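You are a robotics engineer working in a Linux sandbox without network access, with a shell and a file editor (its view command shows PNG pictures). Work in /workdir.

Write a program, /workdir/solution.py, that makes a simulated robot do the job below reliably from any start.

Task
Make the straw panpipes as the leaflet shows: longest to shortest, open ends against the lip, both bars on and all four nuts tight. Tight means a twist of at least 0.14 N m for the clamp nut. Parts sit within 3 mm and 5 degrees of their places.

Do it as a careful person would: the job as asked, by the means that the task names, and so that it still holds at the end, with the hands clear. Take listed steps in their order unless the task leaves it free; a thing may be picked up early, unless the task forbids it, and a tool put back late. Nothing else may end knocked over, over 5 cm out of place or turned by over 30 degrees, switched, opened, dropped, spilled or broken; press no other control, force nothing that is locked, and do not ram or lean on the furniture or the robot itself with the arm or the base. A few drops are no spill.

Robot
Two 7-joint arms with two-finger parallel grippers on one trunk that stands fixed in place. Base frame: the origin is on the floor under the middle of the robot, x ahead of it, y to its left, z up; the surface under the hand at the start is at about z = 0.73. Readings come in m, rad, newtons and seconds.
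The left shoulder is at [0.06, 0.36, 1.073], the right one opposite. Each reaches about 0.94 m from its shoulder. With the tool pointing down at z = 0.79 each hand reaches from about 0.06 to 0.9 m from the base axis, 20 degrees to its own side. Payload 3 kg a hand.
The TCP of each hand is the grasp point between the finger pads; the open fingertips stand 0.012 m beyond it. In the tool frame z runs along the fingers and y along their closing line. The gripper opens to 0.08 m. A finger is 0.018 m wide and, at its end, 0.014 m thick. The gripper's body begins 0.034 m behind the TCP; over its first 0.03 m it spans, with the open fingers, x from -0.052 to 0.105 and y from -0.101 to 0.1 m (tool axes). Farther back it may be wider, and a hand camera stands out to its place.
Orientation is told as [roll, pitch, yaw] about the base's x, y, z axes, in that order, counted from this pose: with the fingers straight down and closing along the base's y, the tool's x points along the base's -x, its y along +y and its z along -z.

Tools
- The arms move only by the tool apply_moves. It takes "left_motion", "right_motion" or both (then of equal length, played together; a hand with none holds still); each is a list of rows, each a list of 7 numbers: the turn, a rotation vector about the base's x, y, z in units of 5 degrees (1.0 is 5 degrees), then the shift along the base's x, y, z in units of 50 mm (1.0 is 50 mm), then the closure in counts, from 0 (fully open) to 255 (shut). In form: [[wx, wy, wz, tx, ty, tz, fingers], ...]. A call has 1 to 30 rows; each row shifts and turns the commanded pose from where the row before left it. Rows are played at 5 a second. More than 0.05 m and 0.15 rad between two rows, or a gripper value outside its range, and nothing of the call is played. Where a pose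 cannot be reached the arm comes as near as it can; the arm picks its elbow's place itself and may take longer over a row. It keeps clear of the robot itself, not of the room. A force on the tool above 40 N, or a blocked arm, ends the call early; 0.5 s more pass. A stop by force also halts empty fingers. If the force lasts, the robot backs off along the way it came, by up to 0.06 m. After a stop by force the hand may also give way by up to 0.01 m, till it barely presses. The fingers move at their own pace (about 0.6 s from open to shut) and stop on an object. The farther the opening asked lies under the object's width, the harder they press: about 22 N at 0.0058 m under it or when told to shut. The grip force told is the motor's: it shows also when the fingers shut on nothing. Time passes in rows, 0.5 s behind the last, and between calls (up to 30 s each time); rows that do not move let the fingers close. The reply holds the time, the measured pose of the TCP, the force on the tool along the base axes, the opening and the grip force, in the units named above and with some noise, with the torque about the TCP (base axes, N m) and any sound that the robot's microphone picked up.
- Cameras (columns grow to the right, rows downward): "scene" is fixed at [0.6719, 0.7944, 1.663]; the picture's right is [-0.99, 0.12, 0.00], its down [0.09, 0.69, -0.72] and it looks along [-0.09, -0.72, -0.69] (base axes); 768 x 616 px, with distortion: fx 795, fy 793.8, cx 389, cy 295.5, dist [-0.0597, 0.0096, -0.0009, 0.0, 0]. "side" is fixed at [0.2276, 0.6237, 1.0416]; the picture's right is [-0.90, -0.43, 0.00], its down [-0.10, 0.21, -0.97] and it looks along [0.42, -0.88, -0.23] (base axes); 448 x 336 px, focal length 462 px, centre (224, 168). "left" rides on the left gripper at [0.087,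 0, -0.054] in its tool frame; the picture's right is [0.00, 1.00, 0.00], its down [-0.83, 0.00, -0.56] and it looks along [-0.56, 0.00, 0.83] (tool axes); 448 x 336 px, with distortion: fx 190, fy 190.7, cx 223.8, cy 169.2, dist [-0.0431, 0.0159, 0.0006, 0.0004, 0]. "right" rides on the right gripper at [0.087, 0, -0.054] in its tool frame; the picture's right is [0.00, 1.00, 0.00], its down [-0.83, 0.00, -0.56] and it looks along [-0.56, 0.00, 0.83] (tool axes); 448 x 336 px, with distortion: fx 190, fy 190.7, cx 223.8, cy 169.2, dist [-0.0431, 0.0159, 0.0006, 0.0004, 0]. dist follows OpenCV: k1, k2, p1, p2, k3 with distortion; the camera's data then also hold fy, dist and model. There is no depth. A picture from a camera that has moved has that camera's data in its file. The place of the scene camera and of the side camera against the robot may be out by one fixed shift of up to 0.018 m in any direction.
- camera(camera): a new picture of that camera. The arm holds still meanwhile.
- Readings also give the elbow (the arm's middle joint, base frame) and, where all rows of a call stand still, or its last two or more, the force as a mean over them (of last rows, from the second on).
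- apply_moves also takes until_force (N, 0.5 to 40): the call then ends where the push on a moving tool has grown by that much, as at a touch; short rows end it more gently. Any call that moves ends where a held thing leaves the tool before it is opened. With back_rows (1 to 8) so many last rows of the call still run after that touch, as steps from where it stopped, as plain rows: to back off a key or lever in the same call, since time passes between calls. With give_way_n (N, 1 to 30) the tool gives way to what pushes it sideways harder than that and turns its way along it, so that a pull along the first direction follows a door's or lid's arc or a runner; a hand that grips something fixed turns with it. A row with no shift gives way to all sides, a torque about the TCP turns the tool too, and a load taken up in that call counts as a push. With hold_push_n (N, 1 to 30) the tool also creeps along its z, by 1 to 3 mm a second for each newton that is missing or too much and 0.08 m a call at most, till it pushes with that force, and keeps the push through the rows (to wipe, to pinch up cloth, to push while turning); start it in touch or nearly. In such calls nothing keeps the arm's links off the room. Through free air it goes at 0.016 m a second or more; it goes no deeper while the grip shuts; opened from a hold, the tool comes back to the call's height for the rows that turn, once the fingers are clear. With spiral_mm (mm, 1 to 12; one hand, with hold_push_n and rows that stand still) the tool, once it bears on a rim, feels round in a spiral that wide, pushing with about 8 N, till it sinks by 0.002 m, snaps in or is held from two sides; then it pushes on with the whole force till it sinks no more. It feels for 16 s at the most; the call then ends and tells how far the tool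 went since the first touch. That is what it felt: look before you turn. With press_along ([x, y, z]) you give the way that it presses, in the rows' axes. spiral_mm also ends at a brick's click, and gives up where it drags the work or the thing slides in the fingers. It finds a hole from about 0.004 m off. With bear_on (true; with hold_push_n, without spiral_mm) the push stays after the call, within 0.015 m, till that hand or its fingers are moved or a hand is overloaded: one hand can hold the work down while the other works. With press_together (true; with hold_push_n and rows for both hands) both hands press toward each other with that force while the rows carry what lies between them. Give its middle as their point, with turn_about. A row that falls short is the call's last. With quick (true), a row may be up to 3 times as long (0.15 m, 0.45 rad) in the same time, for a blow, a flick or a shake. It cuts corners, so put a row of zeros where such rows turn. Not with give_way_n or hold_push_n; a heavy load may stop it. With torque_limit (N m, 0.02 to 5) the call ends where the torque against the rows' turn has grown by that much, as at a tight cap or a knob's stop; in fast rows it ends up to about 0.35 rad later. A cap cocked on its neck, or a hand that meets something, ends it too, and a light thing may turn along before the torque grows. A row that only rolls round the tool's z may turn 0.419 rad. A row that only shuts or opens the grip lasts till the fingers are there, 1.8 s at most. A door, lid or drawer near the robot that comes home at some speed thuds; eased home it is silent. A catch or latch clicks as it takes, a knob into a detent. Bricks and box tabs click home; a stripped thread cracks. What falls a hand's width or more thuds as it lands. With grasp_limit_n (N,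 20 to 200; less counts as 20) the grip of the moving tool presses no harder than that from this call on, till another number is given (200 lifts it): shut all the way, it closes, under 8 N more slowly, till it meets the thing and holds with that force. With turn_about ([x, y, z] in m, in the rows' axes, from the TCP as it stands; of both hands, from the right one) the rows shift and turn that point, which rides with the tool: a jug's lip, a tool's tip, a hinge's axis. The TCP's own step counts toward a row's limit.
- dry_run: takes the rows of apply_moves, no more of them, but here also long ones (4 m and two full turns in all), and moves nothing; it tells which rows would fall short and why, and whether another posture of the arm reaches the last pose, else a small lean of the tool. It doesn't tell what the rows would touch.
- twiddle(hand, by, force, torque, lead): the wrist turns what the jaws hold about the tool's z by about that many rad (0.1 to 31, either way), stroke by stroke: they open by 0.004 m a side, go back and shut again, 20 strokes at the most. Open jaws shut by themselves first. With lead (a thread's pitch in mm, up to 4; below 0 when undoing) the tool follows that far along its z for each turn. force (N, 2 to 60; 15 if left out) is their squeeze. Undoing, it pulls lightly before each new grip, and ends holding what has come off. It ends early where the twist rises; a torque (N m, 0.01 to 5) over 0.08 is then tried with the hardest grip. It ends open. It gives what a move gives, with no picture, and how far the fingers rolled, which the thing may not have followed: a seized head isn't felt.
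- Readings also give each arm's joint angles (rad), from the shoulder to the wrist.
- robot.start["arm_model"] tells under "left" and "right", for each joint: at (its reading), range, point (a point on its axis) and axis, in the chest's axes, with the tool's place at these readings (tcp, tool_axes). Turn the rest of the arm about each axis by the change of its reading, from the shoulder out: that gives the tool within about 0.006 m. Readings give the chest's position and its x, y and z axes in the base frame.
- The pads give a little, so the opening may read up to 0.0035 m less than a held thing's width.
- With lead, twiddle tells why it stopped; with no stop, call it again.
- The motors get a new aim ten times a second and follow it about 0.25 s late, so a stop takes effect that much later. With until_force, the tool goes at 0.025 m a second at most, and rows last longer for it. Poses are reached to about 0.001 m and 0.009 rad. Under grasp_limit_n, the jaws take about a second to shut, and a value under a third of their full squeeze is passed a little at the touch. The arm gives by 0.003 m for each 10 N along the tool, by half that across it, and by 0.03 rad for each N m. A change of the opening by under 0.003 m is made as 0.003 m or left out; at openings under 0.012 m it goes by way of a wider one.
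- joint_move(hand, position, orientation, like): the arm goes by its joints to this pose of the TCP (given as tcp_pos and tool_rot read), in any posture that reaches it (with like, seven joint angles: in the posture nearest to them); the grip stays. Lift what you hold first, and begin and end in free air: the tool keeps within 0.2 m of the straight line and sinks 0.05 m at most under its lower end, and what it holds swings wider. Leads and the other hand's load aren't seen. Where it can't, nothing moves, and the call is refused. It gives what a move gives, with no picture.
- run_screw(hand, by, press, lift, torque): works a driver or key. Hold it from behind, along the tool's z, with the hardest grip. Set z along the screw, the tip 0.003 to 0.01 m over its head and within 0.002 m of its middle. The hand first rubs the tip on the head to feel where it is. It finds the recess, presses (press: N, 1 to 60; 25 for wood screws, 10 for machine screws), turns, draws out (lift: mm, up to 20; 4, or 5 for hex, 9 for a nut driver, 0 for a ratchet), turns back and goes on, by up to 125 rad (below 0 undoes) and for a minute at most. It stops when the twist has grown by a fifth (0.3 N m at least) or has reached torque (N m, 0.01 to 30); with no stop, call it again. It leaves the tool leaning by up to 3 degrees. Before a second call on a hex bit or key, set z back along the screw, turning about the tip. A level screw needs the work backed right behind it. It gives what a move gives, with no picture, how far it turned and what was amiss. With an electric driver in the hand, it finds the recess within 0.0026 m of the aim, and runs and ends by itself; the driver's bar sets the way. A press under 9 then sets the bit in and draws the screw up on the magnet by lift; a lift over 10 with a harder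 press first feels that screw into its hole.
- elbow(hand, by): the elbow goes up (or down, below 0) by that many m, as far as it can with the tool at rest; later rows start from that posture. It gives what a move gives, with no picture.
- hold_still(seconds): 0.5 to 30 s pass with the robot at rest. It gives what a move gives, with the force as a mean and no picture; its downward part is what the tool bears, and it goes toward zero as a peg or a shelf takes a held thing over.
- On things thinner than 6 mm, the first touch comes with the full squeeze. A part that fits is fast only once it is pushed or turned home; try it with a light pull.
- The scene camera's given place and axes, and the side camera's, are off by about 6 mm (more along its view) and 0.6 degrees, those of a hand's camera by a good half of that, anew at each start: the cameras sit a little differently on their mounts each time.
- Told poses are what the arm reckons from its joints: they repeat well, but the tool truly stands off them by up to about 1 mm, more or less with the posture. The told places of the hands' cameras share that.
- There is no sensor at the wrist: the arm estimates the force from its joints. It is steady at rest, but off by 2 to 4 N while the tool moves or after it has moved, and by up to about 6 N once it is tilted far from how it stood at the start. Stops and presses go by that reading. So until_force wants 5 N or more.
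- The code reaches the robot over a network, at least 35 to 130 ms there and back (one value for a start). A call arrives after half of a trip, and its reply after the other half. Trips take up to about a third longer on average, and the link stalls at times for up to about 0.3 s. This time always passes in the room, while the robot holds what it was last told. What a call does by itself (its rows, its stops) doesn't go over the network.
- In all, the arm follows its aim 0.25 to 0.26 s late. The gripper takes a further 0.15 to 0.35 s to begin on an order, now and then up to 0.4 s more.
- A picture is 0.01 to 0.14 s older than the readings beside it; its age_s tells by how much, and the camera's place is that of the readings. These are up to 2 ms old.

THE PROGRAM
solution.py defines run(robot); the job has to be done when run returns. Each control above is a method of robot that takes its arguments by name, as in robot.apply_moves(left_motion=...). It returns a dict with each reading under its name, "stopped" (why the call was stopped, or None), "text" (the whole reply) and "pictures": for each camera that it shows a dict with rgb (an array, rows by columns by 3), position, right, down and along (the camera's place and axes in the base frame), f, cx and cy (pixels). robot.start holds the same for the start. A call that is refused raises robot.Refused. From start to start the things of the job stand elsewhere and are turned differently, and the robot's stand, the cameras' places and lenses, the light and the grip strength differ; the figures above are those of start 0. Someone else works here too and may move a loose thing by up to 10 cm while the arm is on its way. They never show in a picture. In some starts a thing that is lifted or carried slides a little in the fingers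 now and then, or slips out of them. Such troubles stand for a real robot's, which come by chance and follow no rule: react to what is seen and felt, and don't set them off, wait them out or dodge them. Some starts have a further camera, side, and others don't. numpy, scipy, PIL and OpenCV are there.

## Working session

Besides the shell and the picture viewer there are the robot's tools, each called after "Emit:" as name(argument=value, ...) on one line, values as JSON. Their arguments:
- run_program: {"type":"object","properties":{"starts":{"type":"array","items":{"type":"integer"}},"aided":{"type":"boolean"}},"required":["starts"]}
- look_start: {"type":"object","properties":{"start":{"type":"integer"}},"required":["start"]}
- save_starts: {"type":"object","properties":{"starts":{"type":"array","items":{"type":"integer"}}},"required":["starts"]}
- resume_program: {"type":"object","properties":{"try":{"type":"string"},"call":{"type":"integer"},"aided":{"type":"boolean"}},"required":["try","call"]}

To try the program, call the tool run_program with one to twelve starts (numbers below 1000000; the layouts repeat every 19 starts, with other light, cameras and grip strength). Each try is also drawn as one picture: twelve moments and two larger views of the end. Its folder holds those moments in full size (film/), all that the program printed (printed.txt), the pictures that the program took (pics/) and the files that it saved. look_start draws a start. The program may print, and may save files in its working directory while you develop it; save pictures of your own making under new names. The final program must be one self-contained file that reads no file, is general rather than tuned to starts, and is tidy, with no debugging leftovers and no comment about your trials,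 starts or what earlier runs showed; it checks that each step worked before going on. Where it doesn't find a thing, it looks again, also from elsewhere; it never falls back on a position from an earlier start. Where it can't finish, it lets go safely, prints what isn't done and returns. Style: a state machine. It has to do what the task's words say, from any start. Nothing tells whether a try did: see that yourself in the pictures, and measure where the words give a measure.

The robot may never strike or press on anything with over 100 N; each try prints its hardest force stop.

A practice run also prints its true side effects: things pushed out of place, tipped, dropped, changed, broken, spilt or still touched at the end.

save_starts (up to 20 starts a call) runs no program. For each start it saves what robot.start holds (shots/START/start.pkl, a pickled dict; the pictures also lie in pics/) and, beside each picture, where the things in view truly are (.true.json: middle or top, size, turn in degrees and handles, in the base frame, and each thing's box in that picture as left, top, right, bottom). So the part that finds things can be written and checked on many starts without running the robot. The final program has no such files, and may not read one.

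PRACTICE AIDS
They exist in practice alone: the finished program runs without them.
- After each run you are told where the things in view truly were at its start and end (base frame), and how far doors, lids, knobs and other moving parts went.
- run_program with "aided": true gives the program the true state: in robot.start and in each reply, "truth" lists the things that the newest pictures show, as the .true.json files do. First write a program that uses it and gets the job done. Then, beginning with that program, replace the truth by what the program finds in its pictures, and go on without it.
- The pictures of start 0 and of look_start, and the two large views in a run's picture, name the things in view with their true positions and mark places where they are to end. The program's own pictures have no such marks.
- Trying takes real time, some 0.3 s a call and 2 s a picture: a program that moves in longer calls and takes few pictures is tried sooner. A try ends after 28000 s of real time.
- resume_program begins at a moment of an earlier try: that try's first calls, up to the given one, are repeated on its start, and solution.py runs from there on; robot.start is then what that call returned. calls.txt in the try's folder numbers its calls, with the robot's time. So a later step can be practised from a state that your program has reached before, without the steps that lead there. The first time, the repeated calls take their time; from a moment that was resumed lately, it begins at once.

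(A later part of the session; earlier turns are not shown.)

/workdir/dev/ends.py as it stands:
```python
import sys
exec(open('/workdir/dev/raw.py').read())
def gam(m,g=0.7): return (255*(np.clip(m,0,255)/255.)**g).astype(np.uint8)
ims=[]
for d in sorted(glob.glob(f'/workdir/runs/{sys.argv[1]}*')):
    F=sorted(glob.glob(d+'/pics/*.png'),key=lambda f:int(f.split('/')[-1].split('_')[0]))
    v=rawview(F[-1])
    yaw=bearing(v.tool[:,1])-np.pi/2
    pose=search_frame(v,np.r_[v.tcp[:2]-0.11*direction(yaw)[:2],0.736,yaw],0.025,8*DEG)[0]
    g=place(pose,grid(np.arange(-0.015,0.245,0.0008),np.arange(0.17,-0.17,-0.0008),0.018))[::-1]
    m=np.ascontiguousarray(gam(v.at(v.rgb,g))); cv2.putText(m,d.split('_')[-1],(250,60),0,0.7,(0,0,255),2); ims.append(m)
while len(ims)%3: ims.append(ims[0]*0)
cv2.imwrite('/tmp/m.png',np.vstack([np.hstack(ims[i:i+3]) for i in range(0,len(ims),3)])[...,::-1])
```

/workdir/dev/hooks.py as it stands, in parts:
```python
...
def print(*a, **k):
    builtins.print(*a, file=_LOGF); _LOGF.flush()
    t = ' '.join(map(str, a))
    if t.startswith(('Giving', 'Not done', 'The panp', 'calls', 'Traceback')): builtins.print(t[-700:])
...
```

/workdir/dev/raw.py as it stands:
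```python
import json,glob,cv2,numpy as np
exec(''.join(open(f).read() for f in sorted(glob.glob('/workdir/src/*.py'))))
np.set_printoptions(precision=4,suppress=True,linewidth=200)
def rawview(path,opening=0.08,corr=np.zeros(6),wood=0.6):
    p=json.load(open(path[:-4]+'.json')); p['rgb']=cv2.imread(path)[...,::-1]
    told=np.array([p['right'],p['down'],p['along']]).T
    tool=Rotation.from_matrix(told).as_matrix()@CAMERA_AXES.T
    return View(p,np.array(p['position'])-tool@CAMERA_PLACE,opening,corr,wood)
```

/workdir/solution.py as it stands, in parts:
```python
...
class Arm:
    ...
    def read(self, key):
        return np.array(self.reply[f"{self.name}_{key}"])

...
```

Emit:
run_program(starts=[126,136,137,138,139,140,141,142,143,144,145,146])

```text
start 126: the program ran to its end; ended at 1341 s after 1052 calls; force stops 0; side effects: none; picture: runs/056_start126/film.png
truly, at the start (base frame, m): panpipe frame middle [0.724, -0.17, 0.752], turned -90.0 degrees; long straw pipe middle [0.656, -0.427, 0.75], turned -90.0 degrees; long straw pipe middle [0.644, 0.171, 0.75], turned -90.0 degrees; long straw pipe middle [0.633, -0.553, 0.75], turned -90.0 degrees; long straw pipe middle [0.628, 0.255, 0.75], turned -90.0 degrees; long straw pipe middle [0.619, 0.087, 0.75], turned -90.0 degrees; long straw pipe middle [0.612, -0.469, 0.749], turned -90.0 degrees; long straw pipe middle [0.604, 0.045, 0.75], turned -90.0 degrees; short straw pipe middle [0.601, 0.213, 0.75], turned -90.0 degrees; short straw pipe middle [0.595, -0.511, 0.75], turned -90.0 degrees; short straw pipe middle [0.59, 0.129, 0.75], turned -90.0 degrees; short straw pipe middle [0.587, -0.385, 0.75], turned -90.0 degrees; clamp bar middle [0.533, -0.17, 0.748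], turned -90.0 degrees; clamp bar middle [0.577, -0.17, 0.748], turned -90.0 degrees; clamp nut middle [0.837, 0.079, 0.74], turned -82.0 degrees; clamp nut middle [0.781, -0.386, 0.743], turned 12.0 degrees
truly, at the end (base frame, m): panpipe frame middle [0.686, -0.169, 0.752], turned -92.0 degrees; long straw pipe middle [0.723, -0.05, 0.748], turned -92.0 degrees; long straw pipe middle [0.71, -0.074, 0.748], turned -91.0 degrees; long straw pipe middle [0.699, -0.098, 0.748], turned -91.0 degrees; long straw pipe middle [0.693, -0.121, 0.748], turned -92.0 degrees; long straw pipe middle [0.684, -0.145, 0.748], turned -92.0 degrees; long straw pipe middle [0.675, -0.169, 0.748], turned -92.0 degrees; long straw pipe middle [0.667, -0.193, 0.748], turned -92.0 degrees; short straw pipe middle [0.663, -0.216, 0.748], turned -91.0 degrees; short straw pipe middle [0.656, -0.241, 0.748], turned -92.0 degrees; short straw pipe middle [0.651, -0.265, 0.748], turned -92.0 degrees; short straw pipe middle [0.648, -0.289, 0.748], turned -92.0 degrees; clamp bar middle [0.624, -0.167, 0.759], turned -92.0 degrees; clamp bar middle [0.718, -0.17, 0.759], turned -110.0 degrees; clamp nut middle [0.628, -0.02, 0.771], turned -69.0 degrees; clamp nut middle [0.62, -0.315, 0.771], turned 1.0 degrees
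The rear left nut is tight: 0.34 N m.
The front left nut is tight: 0.32 N m.
The rear right nut is tight: 0.39 N m.
The front right nut is tight: 0.41 N m.
The panpipes are finished.

start 136: the program ran to its end; ended at 1361 s after 1019 calls; force stops 0; side effects: none; picture: runs/056_start136/film.png
truly, at the start (base frame, m): panpipe frame middle [0.723, -0.22, 0.752], turned -90.0 degrees; long straw pipe middle [0.656, -0.477, 0.75], turned -90.0 degrees; long straw pipe middle [0.644, 0.121, 0.75], turned -90.0 degrees; long straw pipe middle [0.633, -0.603, 0.75], turned -90.0 degrees; long straw pipe middle [0.628, 0.205, 0.75], turned -90.0 degrees; long straw pipe middle [0.619, 0.037, 0.75], turned -90.0 degrees; long straw pipe middle [0.612, -0.519, 0.749], turned -90.0 degrees; long straw pipe middle [0.604, -0.005, 0.75], turned -90.0 degrees; short straw pipe middle [0.601, 0.163, 0.75], turned -90.0 degrees; short straw pipe middle [0.595, -0.561, 0.75], turned -90.0 degrees; short straw pipe middle [0.59, 0.079, 0.75], turned -90.0 degrees; short straw pipe middle [0.587, -0.435, 0.75], turned -90.0 degrees; clamp bar middle [0.534, -0.224, 0.748], turned -87.0 degrees; clamp bar middle [0.578, -0.222, 0.748], turned -87.0 degrees; clamp nut middle [0.708, 0.001, 0.743], turned -38.0 degrees; clamp nut middle [0.798, -0.465, 0.743], turned -90.0 degrees
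truly, at the end (base frame, m): panpipe frame middle [0.686, -0.223, 0.752], turned -94.0 degrees; long straw pipe middle [0.728, -0.105, 0.748], turned -94.0 degrees; long straw pipe middle [0.715, -0.128, 0.748], turned -94.0 degrees; long straw pipe middle [0.702, -0.152, 0.748], turned -94.0 degrees; long straw pipe middle [0.696, -0.176, 0.748], turned -94.0 degrees; long straw pipe middle [0.685, -0.199, 0.748], turned -94.0 degrees; long straw pipe middle [0.676, -0.222, 0.748], turned -94.0 degrees; long straw pipe middle [0.667, -0.246, 0.748], turned -94.0 degrees; short straw pipe middle [0.662, -0.27, 0.748], turned -94.0 degrees; short straw pipe middle [0.655, -0.293, 0.748], turned -94.0 degrees; short straw pipe middle [0.648, -0.316, 0.748], turned -94.0 degrees; short straw pipe middle [0.645, -0.34, 0.748], turned -94.0 degrees; clamp bar middle [0.625, -0.22, 0.759], turned -94.0 degrees; clamp bar middle [0.719, -0.225, 0.759], turned -112.0 degrees; clamp nut middle [0.779, -0.08, 0.771], turned -40.0 degrees; clamp nut middle [0.661, -0.369, 0.771], turned -108.0 degrees
The rear left nut is tight: 0.42 N m.
The front left nut is tight: 0.35 N m.
The rear right nut is tight: 0.29 N m.
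The front right nut is tight: 0.29 N m.
The panpipes are finished.

start 137: the program ran to its end; ended at 1336 s after 1044 calls; force stops 0; side effects: none; picture: runs/056_start137/film.png
truly, at the start (base frame, m): panpipe frame middle [0.724, -0.22, 0.752], turned -90.0 degrees; long straw pipe middle [0.661, -0.49, 0.75], turned -95.0 degrees; long straw pipe middle [0.643, 0.121, 0.75], turned -90.0 degrees; long straw pipe middle [0.627, -0.613, 0.75], turned -95.0 degrees; long straw pipe middle [0.628, 0.205, 0.75], turned -90.0 degrees; long straw pipe middle [0.619, 0.037, 0.75], turned -90.0 degrees; long straw pipe middle [0.613, -0.528, 0.749], turned -95.0 degrees; long straw pipe middle [0.604, -0.005, 0.75], turned -90.0 degrees; short straw pipe middle [0.6, 0.163, 0.75], turned -90.0 degrees; short straw pipe middle [0.593, -0.568, 0.75], turned -95.0 degrees; short straw pipe middle [0.589, 0.079, 0.75], turned -90.0 degrees; short straw pipe middle [0.596, -0.442, 0.75], turned -95.0 degrees; clamp bar middle [0.53, -0.227, 0.748], turned -86.0 degrees; clamp bar middle [0.574, -0.224, 0.748], turned -86.0 degrees; clamp nut middle [0.758, 0.044, 0.743], turned 16.0 degrees; clamp nut middle [0.804, -0.49, 0.743], turned -95.0 degrees
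truly, at the end (base frame, m): panpipe frame middle [0.688, -0.217, 0.752], turned -93.0 degrees; long straw pipe middle [0.729, -0.099, 0.748], turned -93.0 degrees; long straw pipe middle [0.716, -0.123, 0.748], turned -93.0 degrees; long straw pipe middle [0.704, -0.147, 0.748], turned -93.0 degrees; long straw pipe middle [0.698, -0.17, 0.748], turned -93.0 degrees; long straw pipe middle [0.687, -0.194, 0.748], turned -94.0 degrees; long straw pipe middle [0.678, -0.217, 0.748], turned -93.0 degrees; long straw pipe middle [0.67, -0.24, 0.748], turned -94.0 degrees; short straw pipe middle [0.665, -0.264, 0.748], turned -93.0 degrees; short straw pipe middle [0.657, -0.288, 0.748], turned -93.0 degrees; short straw pipe middle [0.651, -0.312, 0.748], turned -93.0 degrees; short straw pipe middle [0.647, -0.335, 0.748], turned -93.0 degrees; clamp bar middle [0.628, -0.214, 0.759], turned -93.0 degrees; clamp bar middle [0.722, -0.22, 0.759], turned -111.0 degrees; clamp nut middle [0.78, -0.074, 0.771], turned -31.0 degrees; clamp nut middle [0.619, -0.362, 0.771], turned -111.0 degrees
The rear left nut is tight: 0.43 N m.
The front left nut is tight: 0.36 N m.
The rear right nut is tight: 0.24 N m.
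The front right nut is tight: 0.37 N m.
The panpipes are finished.

start 138: the program ran to its end; ended at 1507 s after 1158 calls; force stops 0; side effects: none; picture: runs/056_start138/film.png
truly, at the start (base frame, m): panpipe frame middle [0.725, -0.209, 0.752], turned -90.0 degrees; long straw pipe middle [0.656, -0.491, 0.75], turned -94.0 degrees; long straw pipe middle [0.643, 0.121, 0.75], turned -90.0 degrees; long straw pipe middle [0.626, -0.615, 0.75], turned -94.0 degrees; long straw pipe middle [0.628, 0.205, 0.75], turned -90.0 degrees; long straw pipe middle [0.619, 0.037, 0.75], turned -90.0 degrees; long straw pipe middle [0.61, -0.53, 0.749], turned -94.0 degrees; long straw pipe middle [0.604, -0.005, 0.75], turned -90.0 degrees; short straw pipe middle [0.6, 0.163, 0.75], turned -90.0 degrees; short straw pipe middle [0.59, -0.571, 0.75], turned -94.0 degrees; short straw pipe middle [0.589, 0.079, 0.75], turned -90.0 degrees; short straw pipe middle [0.59, -0.445, 0.75], turned -94.0 degrees; clamp bar middle [0.529, -0.214, 0.748], turned -94.0 degrees; clamp bar middle [0.573, -0.217, 0.748], turned -94.0 degrees; clamp nut middle [0.74, 0.043, 0.743], turned 112.0 degrees; clamp nut middle [0.799, -0.488, 0.743], turned -94.0 degrees
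truly, at the end (base frame, m): panpipe frame middle [0.689, -0.211, 0.752], turned -93.0 degrees; long straw pipe middle [0.73, -0.093, 0.748], turned -93.0 degrees; long straw pipe middle [0.717, -0.116, 0.748], turned -93.0 degrees; long straw pipe middle [0.705, -0.14, 0.748], turned -93.0 degrees; long straw pipe middle [0.699, -0.164, 0.748], turned -93.0 degrees; long straw pipe middle [0.688, -0.187, 0.748], turned -93.0 degrees; long straw pipe middle [0.679, -0.211, 0.748], turned -93.0 degrees; long straw pipe middle [0.67, -0.234, 0.748], turned -93.0 degrees; short straw pipe middle [0.665, -0.258, 0.748], turned -93.0 degrees; short straw pipe middle [0.658, -0.282, 0.748], turned -93.0 degrees; short straw pipe middle [0.652, -0.306, 0.748], turned -93.0 degrees; short straw pipe middle [0.648, -0.329, 0.748], turned -93.0 degrees; clamp bar middle [0.628, -0.208, 0.759], turned -93.0 degrees; clamp bar middle [0.722, -0.214, 0.759], turned -112.0 degrees; clamp nut middle [0.78, -0.068, 0.771], turned -58.0 degrees; clamp nut middle [0.619, -0.355, 0.771], turned -113.0 degrees
The rear left nut is tight: 0.34 N m.
The front left nut is tight: 0.33 N m.
The rear right nut is tight: 0.32 N m.
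The front right nut is tight: 0.29 N m.
The panpipes are finished.

start 139: the program ran to its end; ended at 1334 s after 1007 calls; force stops 0; side effects: none; picture: runs/056_start139/film.png
truly, at the start (base frame, m): panpipe frame middle [0.723, -0.22, 0.752], turned -90.0 degrees; long straw pipe middle [0.656, -0.477, 0.75], turned -90.0 degrees; long straw pipe middle [0.644, 0.121, 0.75], turned -90.0 degrees; long straw pipe middle [0.633, -0.603, 0.75], turned -90.0 degrees; long straw pipe middle [0.628, 0.205, 0.75], turned -90.0 degrees; long straw pipe middle [0.619, 0.037, 0.75], turned -90.0 degrees; long straw pipe middle [0.612, -0.519, 0.749], turned -90.0 degrees; long straw pipe middle [0.604, -0.005, 0.75], turned -90.0 degrees; short straw pipe middle [0.601, 0.163, 0.75], turned -90.0 degrees; short straw pipe middle [0.595, -0.561, 0.75], turned -90.0 degrees; short straw pipe middle [0.59, 0.079, 0.75], turned -90.0 degrees; short straw pipe middle [0.587, -0.435, 0.75], turned -90.0 degrees; clamp bar middle [0.538, -0.219, 0.748], turned -90.0 degrees; clamp bar middle [0.582, -0.219, 0.748], turned -90.0 degrees; clamp nut middle [0.714, 0.001, 0.743], turned -51.0 degrees; clamp nut middle [0.798, -0.465, 0.743], turned -90.0 degrees
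truly, at the end (base frame, m): panpipe frame middle [0.684, -0.218, 0.752], turned -91.0 degrees; long straw pipe middle [0.72, -0.1, 0.748], turned -91.0 degrees; long straw pipe middle [0.708, -0.123, 0.748], turned -91.0 degrees; long straw pipe middle [0.697, -0.147, 0.748], turned -92.0 degrees; long straw pipe middle [0.691, -0.171, 0.748], turned -92.0 degrees; long straw pipe middle [0.682, -0.195, 0.748], turned -92.0 degrees; long straw pipe middle [0.673, -0.218, 0.748], turned -91.0 degrees; long straw pipe middle [0.665, -0.242, 0.748], turned -92.0 degrees; short straw pipe middle [0.661, -0.266, 0.748], turned -91.0 degrees; short straw pipe middle [0.655, -0.289, 0.748], turned -91.0 degrees; short straw pipe middle [0.649, -0.313, 0.748], turned -91.0 degrees; short straw pipe middle [0.646, -0.337, 0.748], turned -91.0 degrees; clamp bar middle [0.623, -0.218, 0.759], turned -91.0 degrees; clamp bar middle [0.716, -0.219, 0.759], turned -110.0 degrees; clamp nut middle [0.77, -0.072, 0.771], turned -48.0 degrees; clamp nut middle [0.619, -0.365, 0.771], turned -109.0 degrees
The rear left nut is tight: 0.23 N m.
The front left nut is tight: 0.42 N m.
The rear right nut is tight: 0.39 N m.
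The front right nut is tight: 0.40 N m.
The panpipes are finished.

start 140: the program ran to its end; ended at 1233 s after 952 calls; force stops 0; side effects: none; picture: runs/056_start140/film.png
truly, at the start (base frame, m): panpipe frame middle [0.723, -0.32, 0.752], turned -90.0 degrees; long straw pipe middle [0.653, -0.583, 0.75], turned -89.0 degrees; long straw pipe middle [0.644, 0.021, 0.75], turned -90.0 degrees; long straw pipe middle [0.632, -0.709, 0.75], turned -89.0 degrees; long straw pipe middle [0.628, 0.105, 0.75], turned -90.0 degrees; long straw pipe middle [0.619, -0.063, 0.75], turned -90.0 degrees; long straw pipe middle [0.609, -0.626, 0.749], turned -89.0 degrees; long straw pipe middle [0.604, -0.105, 0.75], turned -90.0 degrees; short straw pipe middle [0.601, 0.063, 0.75], turned -90.0 degrees; short straw pipe middle [0.593, -0.668, 0.75], turned -89.0 degrees; short straw pipe middle [0.59, -0.021, 0.75], turned -90.0 degrees; short straw pipe middle [0.584, -0.542, 0.75], turned -89.0 degrees; clamp bar middle [0.543, -0.319, 0.748], turned -90.0 degrees; clamp bar middle [0.587, -0.319, 0.748], turned -90.0 degrees; clamp nut middle [0.809, -0.064, 0.743], turned 77.0 degrees; clamp nut middle [0.805, -0.537, 0.743], turned 40.0 degrees
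truly, at the end (base frame, m): panpipe frame middle [0.694, -0.323, 0.752], turned -96.0 degrees; long straw pipe middle [0.74, -0.207, 0.748], turned -96.0 degrees; long straw pipe middle [0.726, -0.23, 0.748], turned -96.0 degrees; long straw pipe middle [0.713, -0.253, 0.748], turned -96.0 degrees; long straw pipe middle [0.705, -0.276, 0.748], turned -96.0 degrees; long straw pipe middle [0.694, -0.299, 0.748], turned -96.0 degrees; long straw pipe middle [0.684, -0.322, 0.748], turned -95.0 degrees; long straw pipe middle [0.674, -0.346, 0.748], turned 85.0 degrees; short straw pipe middle [0.669, -0.369, 0.748], turned -96.0 degrees; short straw pipe middle [0.66, -0.392, 0.748], turned -95.0 degrees; short straw pipe middle [0.653, -0.416, 0.748], turned -95.0 degrees; short straw pipe middle [0.648, -0.44, 0.748], turned -96.0 degrees; clamp bar middle [0.634, -0.317, 0.759], turned -96.0 degrees; clamp bar middle [0.727, -0.326, 0.759], turned -114.0 degrees; clamp nut middle [0.648, -0.17, 0.771], turned 71.0 degrees; clamp nut middle [0.618, -0.464, 0.771], turned 3.0 degrees
The rear left nut is tight: 0.36 N m.
The front left nut is tight: 0.35 N m.
The rear right nut is tight: 0.28 N m.
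The front right nut is tight: 0.29 N m.
The panpipes are finished.

start 141: the program ran to its end; ended at 1316 s after 1078 calls; force stops 0; side effects: none; picture: runs/056_start141/film.png
truly, at the start (base frame, m): panpipe frame middle [0.721, -0.233, 0.752], turned -90.0 degrees; long straw pipe middle [0.652, -0.482, 0.75], turned -87.0 degrees; long straw pipe middle [0.644, 0.121, 0.75], turned -90.0 degrees; long straw pipe middle [0.637, -0.609, 0.75], turned -87.0 degrees; long straw pipe middle [0.628, 0.205, 0.75], turned -90.0 degrees; long straw pipe middle [0.619, 0.037, 0.75], turned -90.0 degrees; long straw pipe middle [0.611, -0.526, 0.749], turned -87.0 degrees; long straw pipe middle [0.604, -0.005, 0.75], turned -90.0 degrees; short straw pipe middle [0.601, 0.163, 0.75], turned -90.0 degrees; short straw pipe middle [0.596, -0.569, 0.75], turned -87.0 degrees; short straw pipe middle [0.59, 0.079, 0.75], turned -90.0 degrees; short straw pipe middle [0.582, -0.443, 0.75], turned -87.0 degrees; clamp bar middle [0.525, -0.217, 0.748], turned -87.0 degrees; clamp bar middle [0.569, -0.215, 0.748], turned -87.0 degrees; clamp nut middle [0.727, 0.004, 0.743], turned -87.0 degrees; clamp nut middle [0.737, -0.436, 0.743], turned -95.0 degrees
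truly, at the end (base frame, m): panpipe frame middle [0.679, -0.233, 0.752], turned -91.0 degrees; long straw pipe middle [0.715, -0.114, 0.748], turned -91.0 degrees; long straw pipe middle [0.704, -0.137, 0.748], turned -91.0 degrees; long straw pipe middle [0.693, -0.161, 0.748], turned -91.0 degrees; long straw pipe middle [0.687, -0.185, 0.748], turned -91.0 degrees; long straw pipe middle [0.678, -0.208, 0.748], turned -91.0 degrees; long straw pipe middle [0.669, -0.233, 0.748], turned -91.0 degrees; long straw pipe middle [0.661, -0.256, 0.748], turned -91.0 degrees; short straw pipe middle [0.657, -0.281, 0.748], turned -91.0 degrees; short straw pipe middle [0.65, -0.304, 0.748], turned 89.0 degrees; short straw pipe middle [0.645, -0.328, 0.748], turned -92.0 degrees; short straw pipe middle [0.641, -0.352, 0.748], turned -91.0 degrees; clamp bar middle [0.618, -0.232, 0.759], turned -91.0 degrees; clamp bar middle [0.712, -0.234, 0.759], turned -110.0 degrees; clamp nut middle [0.766, -0.087, 0.771], turned -69.0 degrees; clamp nut middle [0.614, -0.379, 0.771], turned -112.0 degrees
The rear left nut is tight: 0.31 N m.
The front left nut is tight: 0.37 N m.
The rear right nut is tight: 0.45 N m.
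The front right nut is tight: 0.35 N m.
The panpipes are finished.

start 142: the program ran to its end; ended at 1315 s after 1036 calls; force stops 0; side effects: none; picture: runs/056_start142/film.png
truly, at the start (base frame, m): panpipe frame middle [0.724, -0.22, 0.752], turned -90.0 degrees; long straw pipe middle [0.656, -0.477, 0.75], turned -90.0 degrees; long straw pipe middle [0.643, 0.121, 0.75], turned -90.0 degrees; long straw pipe middle [0.633, -0.603, 0.75], turned -90.0 degrees; long straw pipe middle [0.628, 0.205, 0.75], turned -90.0 degrees; long straw pipe middle [0.619, 0.037, 0.75], turned -90.0 degrees; long straw pipe middle [0.612, -0.519, 0.749], turned -90.0 degrees; long straw pipe middle [0.604, -0.005, 0.75], turned -90.0 degrees; short straw pipe middle [0.6, 0.163, 0.75], turned -90.0 degrees; short straw pipe middle [0.595, -0.561, 0.75], turned -90.0 degrees; short straw pipe middle [0.589, 0.079, 0.75], turned -90.0 degrees; short straw pipe middle [0.587, -0.435, 0.75], turned -90.0 degrees; clamp bar middle [0.526, -0.224, 0.748], turned -89.0 degrees; clamp bar middle [0.57, -0.223, 0.748], turned -89.0 degrees; clamp nut middle [0.786, 0.041, 0.743], turned 144.0 degrees; clamp nut middle [0.727, -0.433, 0.743], turned 117.0 degrees
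truly, at the end (base frame, m): panpipe frame middle [0.687, -0.22, 0.752], turned -93.0 degrees; long straw pipe middle [0.728, -0.103, 0.748], turned -93.0 degrees; long straw pipe middle [0.714, -0.126, 0.748], turned -93.0 degrees; long straw pipe middle [0.703, -0.149, 0.748], turned -93.0 degrees; long straw pipe middle [0.696, -0.173, 0.748], turned -93.0 degrees; long straw pipe middle [0.686, -0.197, 0.748], turned -93.0 degrees; long straw pipe middle [0.677, -0.22, 0.748], turned -176.0 degrees; long straw pipe middle [0.668, -0.244, 0.748], turned 87.0 degrees; short straw pipe middle [0.663, -0.268, 0.748], turned -93.0 degrees; short straw pipe middle [0.656, -0.291, 0.748], turned -93.0 degrees; short straw pipe middle [0.65, -0.315, 0.748], turned -94.0 degrees; short straw pipe middle [0.646, -0.338, 0.748], turned -94.0 degrees; clamp bar middle [0.626, -0.217, 0.759], turned -93.0 degrees; clamp bar middle [0.72, -0.222, 0.759], turned -112.0 degrees; clamp nut middle [0.778, -0.077, 0.771], turned 92.0 degrees; clamp nut middle [0.663, -0.367, 0.771], turned 92.0 degrees
The rear left nut is tight: 0.47 N m.
The front left nut is tight: 0.44 N m.
The rear right nut is tight: 0.25 N m.
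The front right nut is tight: 0.35 N m.
The panpipes are finished.

start 143: the program ran to its end; ended at 1567 s after 1136 calls; force stops 0; side effects: none; picture: runs/056_start143/film.png
truly, at the start (base frame, m): panpipe frame middle [0.774, -0.22, 0.752], turned -90.0 degrees; long straw pipe middle [0.71, -0.505, 0.75], turned -90.0 degrees; long straw pipe middle [0.693, 0.121, 0.75], turned -90.0 degrees; long straw pipe middle [0.687, -0.631, 0.75], turned -90.0 degrees; long straw pipe middle [0.678, 0.205, 0.75], turned -90.0 degrees; long straw pipe middle [0.669, 0.037, 0.75], turned -90.0 degrees; long straw pipe middle [0.666, -0.547, 0.749], turned -90.0 degrees; long straw pipe middle [0.654, -0.005, 0.75], turned -90.0 degrees; short straw pipe middle [0.65, 0.163, 0.75], turned -90.0 degrees; short straw pipe middle [0.648, -0.589, 0.75], turned -90.0 degrees; short straw pipe middle [0.639, 0.079, 0.75], turned -90.0 degrees; short straw pipe middle [0.642, -0.463, 0.75], turned -90.0 degrees; clamp bar middle [0.592, -0.223, 0.748], turned -91.0 degrees; clamp bar middle [0.636, -0.224, 0.748], turned -91.0 degrees; clamp nut middle [0.789, 0.051, 0.743], turned 61.0 degrees; clamp nut middle [0.852, -0.494, 0.743], turned -90.0 degrees
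truly, at the end (base frame, m): panpipe frame middle [0.729, -0.217, 0.752], turned -92.0 degrees; long straw pipe middle [0.767, -0.098, 0.748], turned -92.0 degrees; long straw pipe middle [0.755, -0.122, 0.748], turned -92.0 degrees; long straw pipe middle [0.743, -0.146, 0.748], turned -92.0 degrees; long straw pipe middle [0.737, -0.169, 0.748], turned -92.0 degrees; long straw pipe middle [0.727, -0.193, 0.748], turned -92.0 degrees; long straw pipe middle [0.719, -0.217, 0.748], turned -92.0 degrees; long straw pipe middle [0.711, -0.24, 0.748], turned -92.0 degrees; short straw pipe middle [0.706, -0.264, 0.748], turned -92.0 degrees; short straw pipe middle [0.699, -0.288, 0.748], turned -92.0 degrees; short straw pipe middle [0.693, -0.312, 0.748], turned -93.0 degrees; short straw pipe middle [0.691, -0.336, 0.748], turned -93.0 degrees; clamp bar middle [0.668, -0.215, 0.759], turned -92.0 degrees; clamp bar middle [0.762, -0.218, 0.759], turned -111.0 degrees; clamp nut middle [0.817, -0.072, 0.771], turned 23.0 degrees; clamp nut middle [0.662, -0.362, 0.771], turned -100.0 degrees
The rear left nut is tight: 0.40 N m.
The front left nut is tight: 0.39 N m.
The rear right nut is tight: 0.33 N m.
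The front right nut is tight: 0.41 N m.
The panpipes are finished.

start 144: the program ran to its end; ended at 1225 s after 986 calls; force stops 0; side effects: none; picture: runs/056_start144/film.png
truly, at the start (base frame, m): panpipe frame middle [0.724, -0.27, 0.752], turned -90.0 degrees; long straw pipe middle [0.656, -0.527, 0.75], turned -90.0 degrees; long straw pipe middle [0.643, 0.071, 0.75], turned -90.0 degrees; long straw pipe middle [0.633, -0.653, 0.75], turned -90.0 degrees; long straw pipe middle [0.628, 0.155, 0.75], turned -90.0 degrees; long straw pipe middle [0.619, -0.013, 0.75], turned -90.0 degrees; long straw pipe middle [0.612, -0.569, 0.749], turned -90.0 degrees; long straw pipe middle [0.604, -0.055, 0.75], turned -90.0 degrees; short straw pipe middle [0.6, 0.113, 0.75], turned -90.0 degrees; short straw pipe middle [0.595, -0.611, 0.75], turned -90.0 degrees; short straw pipe middle [0.589, 0.029, 0.75], turned -90.0 degrees; short straw pipe middle [0.587, -0.485, 0.75], turned -90.0 degrees; clamp bar middle [0.533, -0.27, 0.748], turned -90.0 degrees; clamp bar middle [0.577, -0.27, 0.748], turned -90.0 degrees; clamp nut middle [0.72, -0.018, 0.743], turned -136.0 degrees; clamp nut middle [0.739, -0.487, 0.743], turned -1.0 degrees
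truly, at the end (base frame, m): panpipe frame middle [0.681, -0.268, 0.752], turned -91.0 degrees; long straw pipe middle [0.717, -0.149, 0.748], turned -91.0 degrees; long straw pipe middle [0.705, -0.172, 0.748], turned -91.0 degrees; long straw pipe middle [0.694, -0.197, 0.748], turned -91.0 degrees; long straw pipe middle [0.688, -0.22, 0.748], turned -91.0 degrees; long straw pipe middle [0.679, -0.244, 0.748], turned -91.0 degrees; long straw pipe middle [0.67, -0.268, 0.748], turned -91.0 degrees; long straw pipe middle [0.663, -0.292, 0.748], turned -91.0 degrees; short straw pipe middle [0.659, -0.316, 0.748], turned -91.0 degrees; short straw pipe middle [0.652, -0.339, 0.748], turned -91.0 degrees; short straw pipe middle [0.647, -0.364, 0.748], turned -91.0 degrees; short straw pipe middle [0.644, -0.388, 0.748], turned -91.0 degrees; clamp bar middle [0.62, -0.266, 0.759], turned -91.0 degrees; clamp bar middle [0.714, -0.268, 0.759], turned -110.0 degrees; clamp nut middle [0.766, -0.121, 0.771], turned -128.0 degrees; clamp nut middle [0.616, -0.415, 0.771], turned -20.0 degrees
The rear left nut is tight: 0.29 N m.
The front left nut is tight: 0.33 N m.
The rear right nut is tight: 0.43 N m.
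The front right nut is tight: 0.33 N m.
The panpipes are finished.

start 145: the program ran to its end; ended at 1629 s after 1195 calls; force stops 0; side effects: none; picture: runs/056_start145/film.png
truly, at the start (base frame, m): panpipe frame middle [0.724, -0.17, 0.752], turned -90.0 degrees; long straw pipe middle [0.656, -0.427, 0.75], turned -90.0 degrees; long straw pipe middle [0.643, 0.171, 0.75], turned -90.0 degrees; long straw pipe middle [0.633, -0.553, 0.75], turned -90.0 degrees; long straw pipe middle [0.628, 0.255, 0.75], turned -90.0 degrees; long straw pipe middle [0.619, 0.087, 0.75], turned -90.0 degrees; long straw pipe middle [0.612, -0.469, 0.749], turned -90.0 degrees; long straw pipe middle [0.604, 0.045, 0.75], turned -90.0 degrees; short straw pipe middle [0.6, 0.213, 0.75], turned -90.0 degrees; short straw pipe middle [0.595, -0.511, 0.75], turned -90.0 degrees; short straw pipe middle [0.589, 0.129, 0.75], turned -90.0 degrees; short straw pipe middle [0.587, -0.385, 0.75], turned -90.0 degrees; clamp bar middle [0.533, -0.17, 0.748], turned -90.0 degrees; clamp bar middle [0.577, -0.17, 0.748], turned -90.0 degrees; clamp nut middle [0.837, 0.08, 0.74], turned -82.0 degrees; clamp nut middle [0.781, -0.386, 0.743], turned 12.0 degrees
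truly, at the end (base frame, m): panpipe frame middle [0.684, -0.169, 0.752], turned -93.0 degrees; long straw pipe middle [0.723, -0.051, 0.748], turned -93.0 degrees; long straw pipe middle [0.711, -0.074, 0.748], turned -93.0 degrees; long straw pipe middle [0.698, -0.097, 0.748], turned -93.0 degrees; long straw pipe middle [0.693, -0.121, 0.748], turned -93.0 degrees; long straw pipe middle [0.682, -0.144, 0.748], turned -93.0 degrees; long straw pipe middle [0.674, -0.168, 0.748], turned -93.0 degrees; long straw pipe middle [0.666, -0.192, 0.748], turned -93.0 degrees; short straw pipe middle [0.66, -0.215, 0.748], turned -93.0 degrees; short straw pipe middle [0.654, -0.239, 0.748], turned -93.0 degrees; short straw pipe middle [0.647, -0.263, 0.748], turned -93.0 degrees; short straw pipe middle [0.645, -0.287, 0.748], turned -93.0 degrees; clamp bar middle [0.622, -0.166, 0.759], turned -93.0 degrees; clamp bar middle [0.718, -0.171, 0.759], turned -111.0 degrees; clamp nut middle [0.629, -0.018, 0.771], turned 150.0 degrees; clamp nut middle [0.615, -0.314, 0.771], turned 6.0 degrees
The rear left nut is tight: 0.36 N m.
The front left nut is tight: 0.42 N m.
The rear right nut is tight: 0.26 N m.
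The front right nut is tight: 0.36 N m.
The panpipes are finished.

start 146: the program ran to its end; ended at 1323 s after 1117 calls; force stops 0; side effects: none; picture: runs/056_start146/film.png
truly, at the start (base frame, m): panpipe frame middle [0.724, -0.32, 0.752], turned -90.0 degrees; long straw pipe middle [0.656, -0.577, 0.75], turned -90.0 degrees; long straw pipe middle [0.643, 0.021, 0.75], turned -90.0 degrees; long straw pipe middle [0.633, -0.703, 0.75], turned -90.0 degrees; long straw pipe middle [0.628, 0.105, 0.75], turned -90.0 degrees; long straw pipe middle [0.619, -0.063, 0.75], turned -90.0 degrees; long straw pipe middle [0.612, -0.619, 0.749], turned -90.0 degrees; long straw pipe middle [0.604, -0.105, 0.75], turned -90.0 degrees; short straw pipe middle [0.6, 0.063, 0.75], turned -90.0 degrees; short straw pipe middle [0.595, -0.661, 0.75], turned -90.0 degrees; short straw pipe middle [0.59, -0.021, 0.75], turned -90.0 degrees; short straw pipe middle [0.587, -0.535, 0.75], turned -90.0 degrees; clamp bar middle [0.542, -0.319, 0.748], turned -90.0 degrees; clamp bar middle [0.586, -0.318, 0.748], turned -90.0 degrees; clamp nut middle [0.827, -0.077, 0.738], turned -14.0 degrees; clamp nut middle [0.802, -0.549, 0.743], turned 135.0 degrees
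truly, at the end (base frame, m): panpipe frame middle [0.682, -0.317, 0.752], turned -92.0 degrees; long straw pipe middle [0.72, -0.199, 0.748], turned -92.0 degrees; long straw pipe middle [0.708, -0.223, 0.748], turned -92.0 degrees; long straw pipe middle [0.696, -0.246, 0.748], turned -92.0 degrees; long straw pipe middle [0.69, -0.27, 0.748], turned -92.0 degrees; long straw pipe middle [0.681, -0.293, 0.748], turned -92.0 degrees; long straw pipe middle [0.672, -0.317, 0.748], turned -92.0 degrees; long straw pipe middle [0.664, -0.341, 0.748], turned -92.0 degrees; short straw pipe middle [0.659, -0.364, 0.748], turned -92.0 degrees; short straw pipe middle [0.652, -0.388, 0.748], turned -92.0 degrees; short straw pipe middle [0.647, -0.412, 0.748], turned -92.0 degrees; short straw pipe middle [0.644, -0.436, 0.748], turned -92.0 degrees; clamp bar middle [0.621, -0.315, 0.759], turned -92.0 degrees; clamp bar middle [0.715, -0.318, 0.759], turned -111.0 degrees; clamp nut middle [0.626, -0.167, 0.771], turned 33.0 degrees; clamp nut middle [0.661, -0.465, 0.771], turned 105.0 degrees
The rear left nut is tight: 0.35 N m.
The front left nut is tight: 0.31 N m.
The rear right nut is tight: 0.47 N m.
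The front right nut is tight: 0.36 N m.
The panpipes are finished.
```

```bash
cd /workdir; cmp solution.py dev/final_v4.py && cmp solution.py runs/056_start146/solution.py && echo "solution.py is the tried version"; grep -c 'open(\|pickle\|truth\|DEV' solution.py; python3 - <<'E'
import numpy as np
L=np.array([0.219,0.195,0.174,0.164,0.146,0.130,0.116,0.109,0.097,0.087,0.082]); Y=0.12-0.024*np.arange(11)
D={126:"724 -170 686 -169 723 -50 710 -74 699 -98 693 -121 684 -145 675 -169 667 -193 663 -216 656 -241 651 -265 648 -289 624 -167 718 -170",
136:"723 -220 686 -223 728 -105 715 -128 702 -152 696 -176 685 -199 676 -222 667 -246 662 -270 655 -293 648 -316 645 -340 625 -220 719 -225",
137:"724 -220 688 -217 729 -99 716 -123 704 -147 698 -170 687 -194 678 -217 670 -240 665 -264 657 -288 651 -312 647 -335 628 -214 722 -220",
138:"725 -209 689 -211 730 -93 717 -116 705 -140 699 -164 688 -187 679 -211 670 -234 665 -258 658 -282 652 -306 648 -329 628 -208 722 -214",
139:"723 -220 684 -218 720 -100 708 -123 697 -147 691 -171 682 -195 673 -218 665 -242 661 -266 655 -289 649 -313 646 -337 623 -218 716 -219",
140:"723 -320 694 -323 740 -207 726 -230 713 -253 705 -276 694 -299 684 -322 674 -346 669 -369 660 -392 653 -416 648 -440 634 -317 727 -326",
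141:"721 -233 679 -233 715 -114 704 -137 693 -161 687 -185 678 -208 669 -233 661 -256 657 -281 650 -304 645 -328 641 -352 618 -232 712 -234",
142:"724 -220 687 -220 728 -103 714 -126 703 -149 696 -173 686 -197 677 -220 668 -244 663 -268 656 -291 650 -315 646 -338 626 -217 720 -222",
143:"774 -220 729 -217 767 -98 755 -122 743 -146 737 -169 727 -193 719 -217 711 -240 706 -264 699 -288 693 -312 691 -336 668 -215 762 -218",
144:"724 -270 681 -268 717 -149 705 -172 694 -197 688 -220 679 -244 670 -268 663 -292 659 -316 652 -339 647 -364 644 -388 620 -266 714 -268",
145:"724 -170 684 -169 723 -51 711 -74 698 -97 693 -121 682 -144 674 -168 666 -192 660 -215 654 -239 647 -263 645 -287 622 -166 718 -171",
146:"724 -320 682 -317 720 -199 708 -223 696 -246 690 -270 681 -293 672 -317 664 -341 659 -364 652 -388 647 -412 644 -436 621 -315 715 -318"}
T={126:-2,136:-4,137:-3,138:-3,139:-1,140:-6,141:-1,142:-3,143:-2,144:-1,145:-3,146:-2}
for k,s in D.items():
    a=np.array(s.split(),float).reshape(-1,2); f=a[1]; y=np.radians(T[k]); R=np.array([[np.cos(y),-np.sin(y)],[np.sin(y),np.cos(y)]])
    want=np.r_[np.c_[L/2-0.0756,Y],[[0.0296-0.0909,0],[0.12395-0.0909,0]]]*1000
    e=np.linalg.norm((a[2:]-f)@R-want,axis=1)
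    print(k,'frame moved %.0f mm'%np.linalg.norm(a[1]-a[0]),'worst straw %.1f mm, worst bar %.1f mm'%(e[:11].max(),e[11:].max()))
E
for r in runs/045* runs/050* runs/055* runs/056*; do grep -v 'is tight\|are finished' $r/printed.txt | cut -c1-130 | sort | uniq -c | sed "s|^|${r#runs/} |"; done; python3 dev/ends.py 056
```

```text
solution.py is the tried version
0
126 frame moved 38 mm worst straw 1.5 mm, worst bar 1.0 mm
136 frame moved 37 mm worst straw 1.9 mm, worst bar 1.3 mm
137 frame moved 36 mm worst straw 1.6 mm, worst bar 1.6 mm
138 frame moved 36 mm worst straw 1.2 mm, worst bar 1.3 mm
139 frame moved 39 mm worst straw 1.4 mm, worst bar 1.1 mm
140 frame moved 29 mm worst straw 1.6 mm, worst bar 1.0 mm
141 frame moved 42 mm worst straw 1.5 mm, worst bar 0.4 mm
142 frame moved 37 mm worst straw 1.4 mm, worst bar 0.3 mm
143 frame moved 45 mm worst straw 0.8 mm, worst bar 0.3 mm
144 frame moved 43 mm worst straw 0.9 mm, worst bar 1.0 mm
145 frame moved 40 mm worst straw 1.8 mm, worst bar 1.0 mm
146 frame moved 42 mm worst straw 1.4 mm, worst bar 0.3 mm
045_start103       1 Giving up: too many tries (straw, 2).
045_start103       1 Not done: 9 straws, the white bar, the black bar, the rear left nut, the front left nut, the rear right nut, the front right nut.
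045_start103       8 fetch_straw: the yellow straw is nowhere within reach
055_start126       4 lay_straw: the straw is not in the fingers as it was
```

View /tmp/m.png

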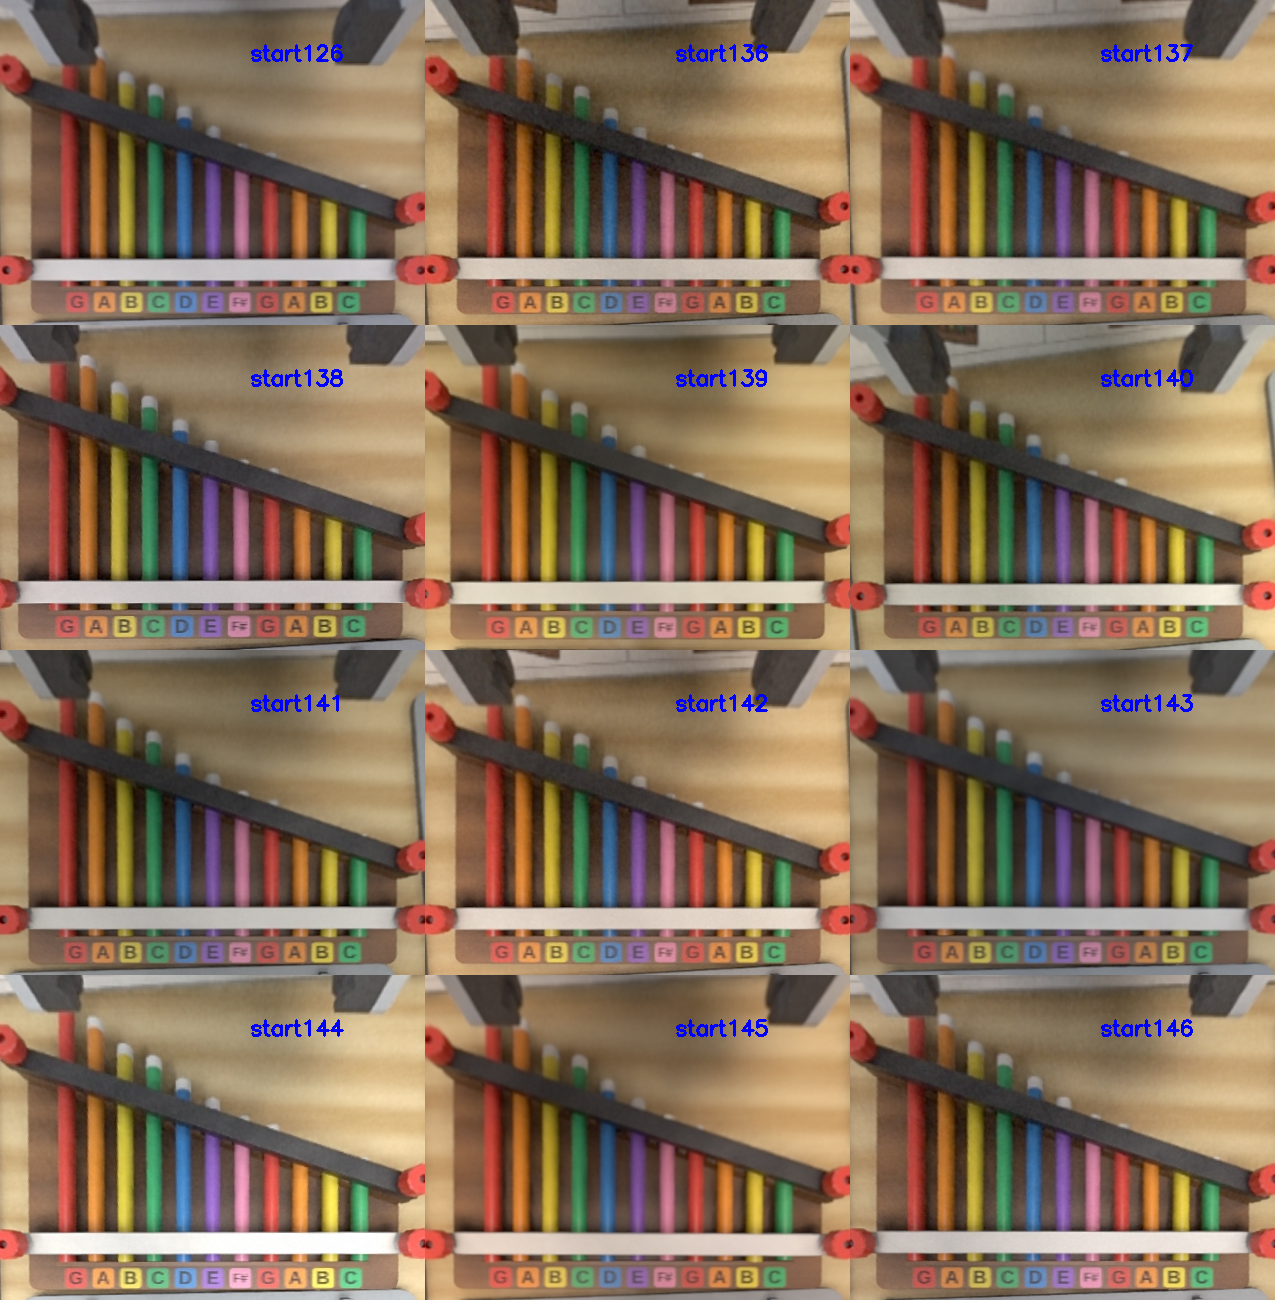

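```bash
cd /workdir && cmp solution.py dev/final_v4.py && echo "identical to tried build" && python3 -c "import ast;ast.parse(open('solution.py').read());print('parses')" && wc -l solution.py && grep -nE "^(import|from) " solution.py; grep -nE "open\(|pickle|truth|imread|imwrite|np\.load|np\.save" solution.py || echo "no file access or truth use"
```

```text
identical to tried build
parses
1825 solution.py
7:from collections import Counter, namedtuple
8:from itertools import chain, product
10:import cv2
11:import numpy as np
12:from scipy.ndimage import gaussian_filter1d, uniform_filter1d
13:from scipy.optimize import least_squares
14:from scipy.spatial.transform import Rotation
no file access or truth use
```

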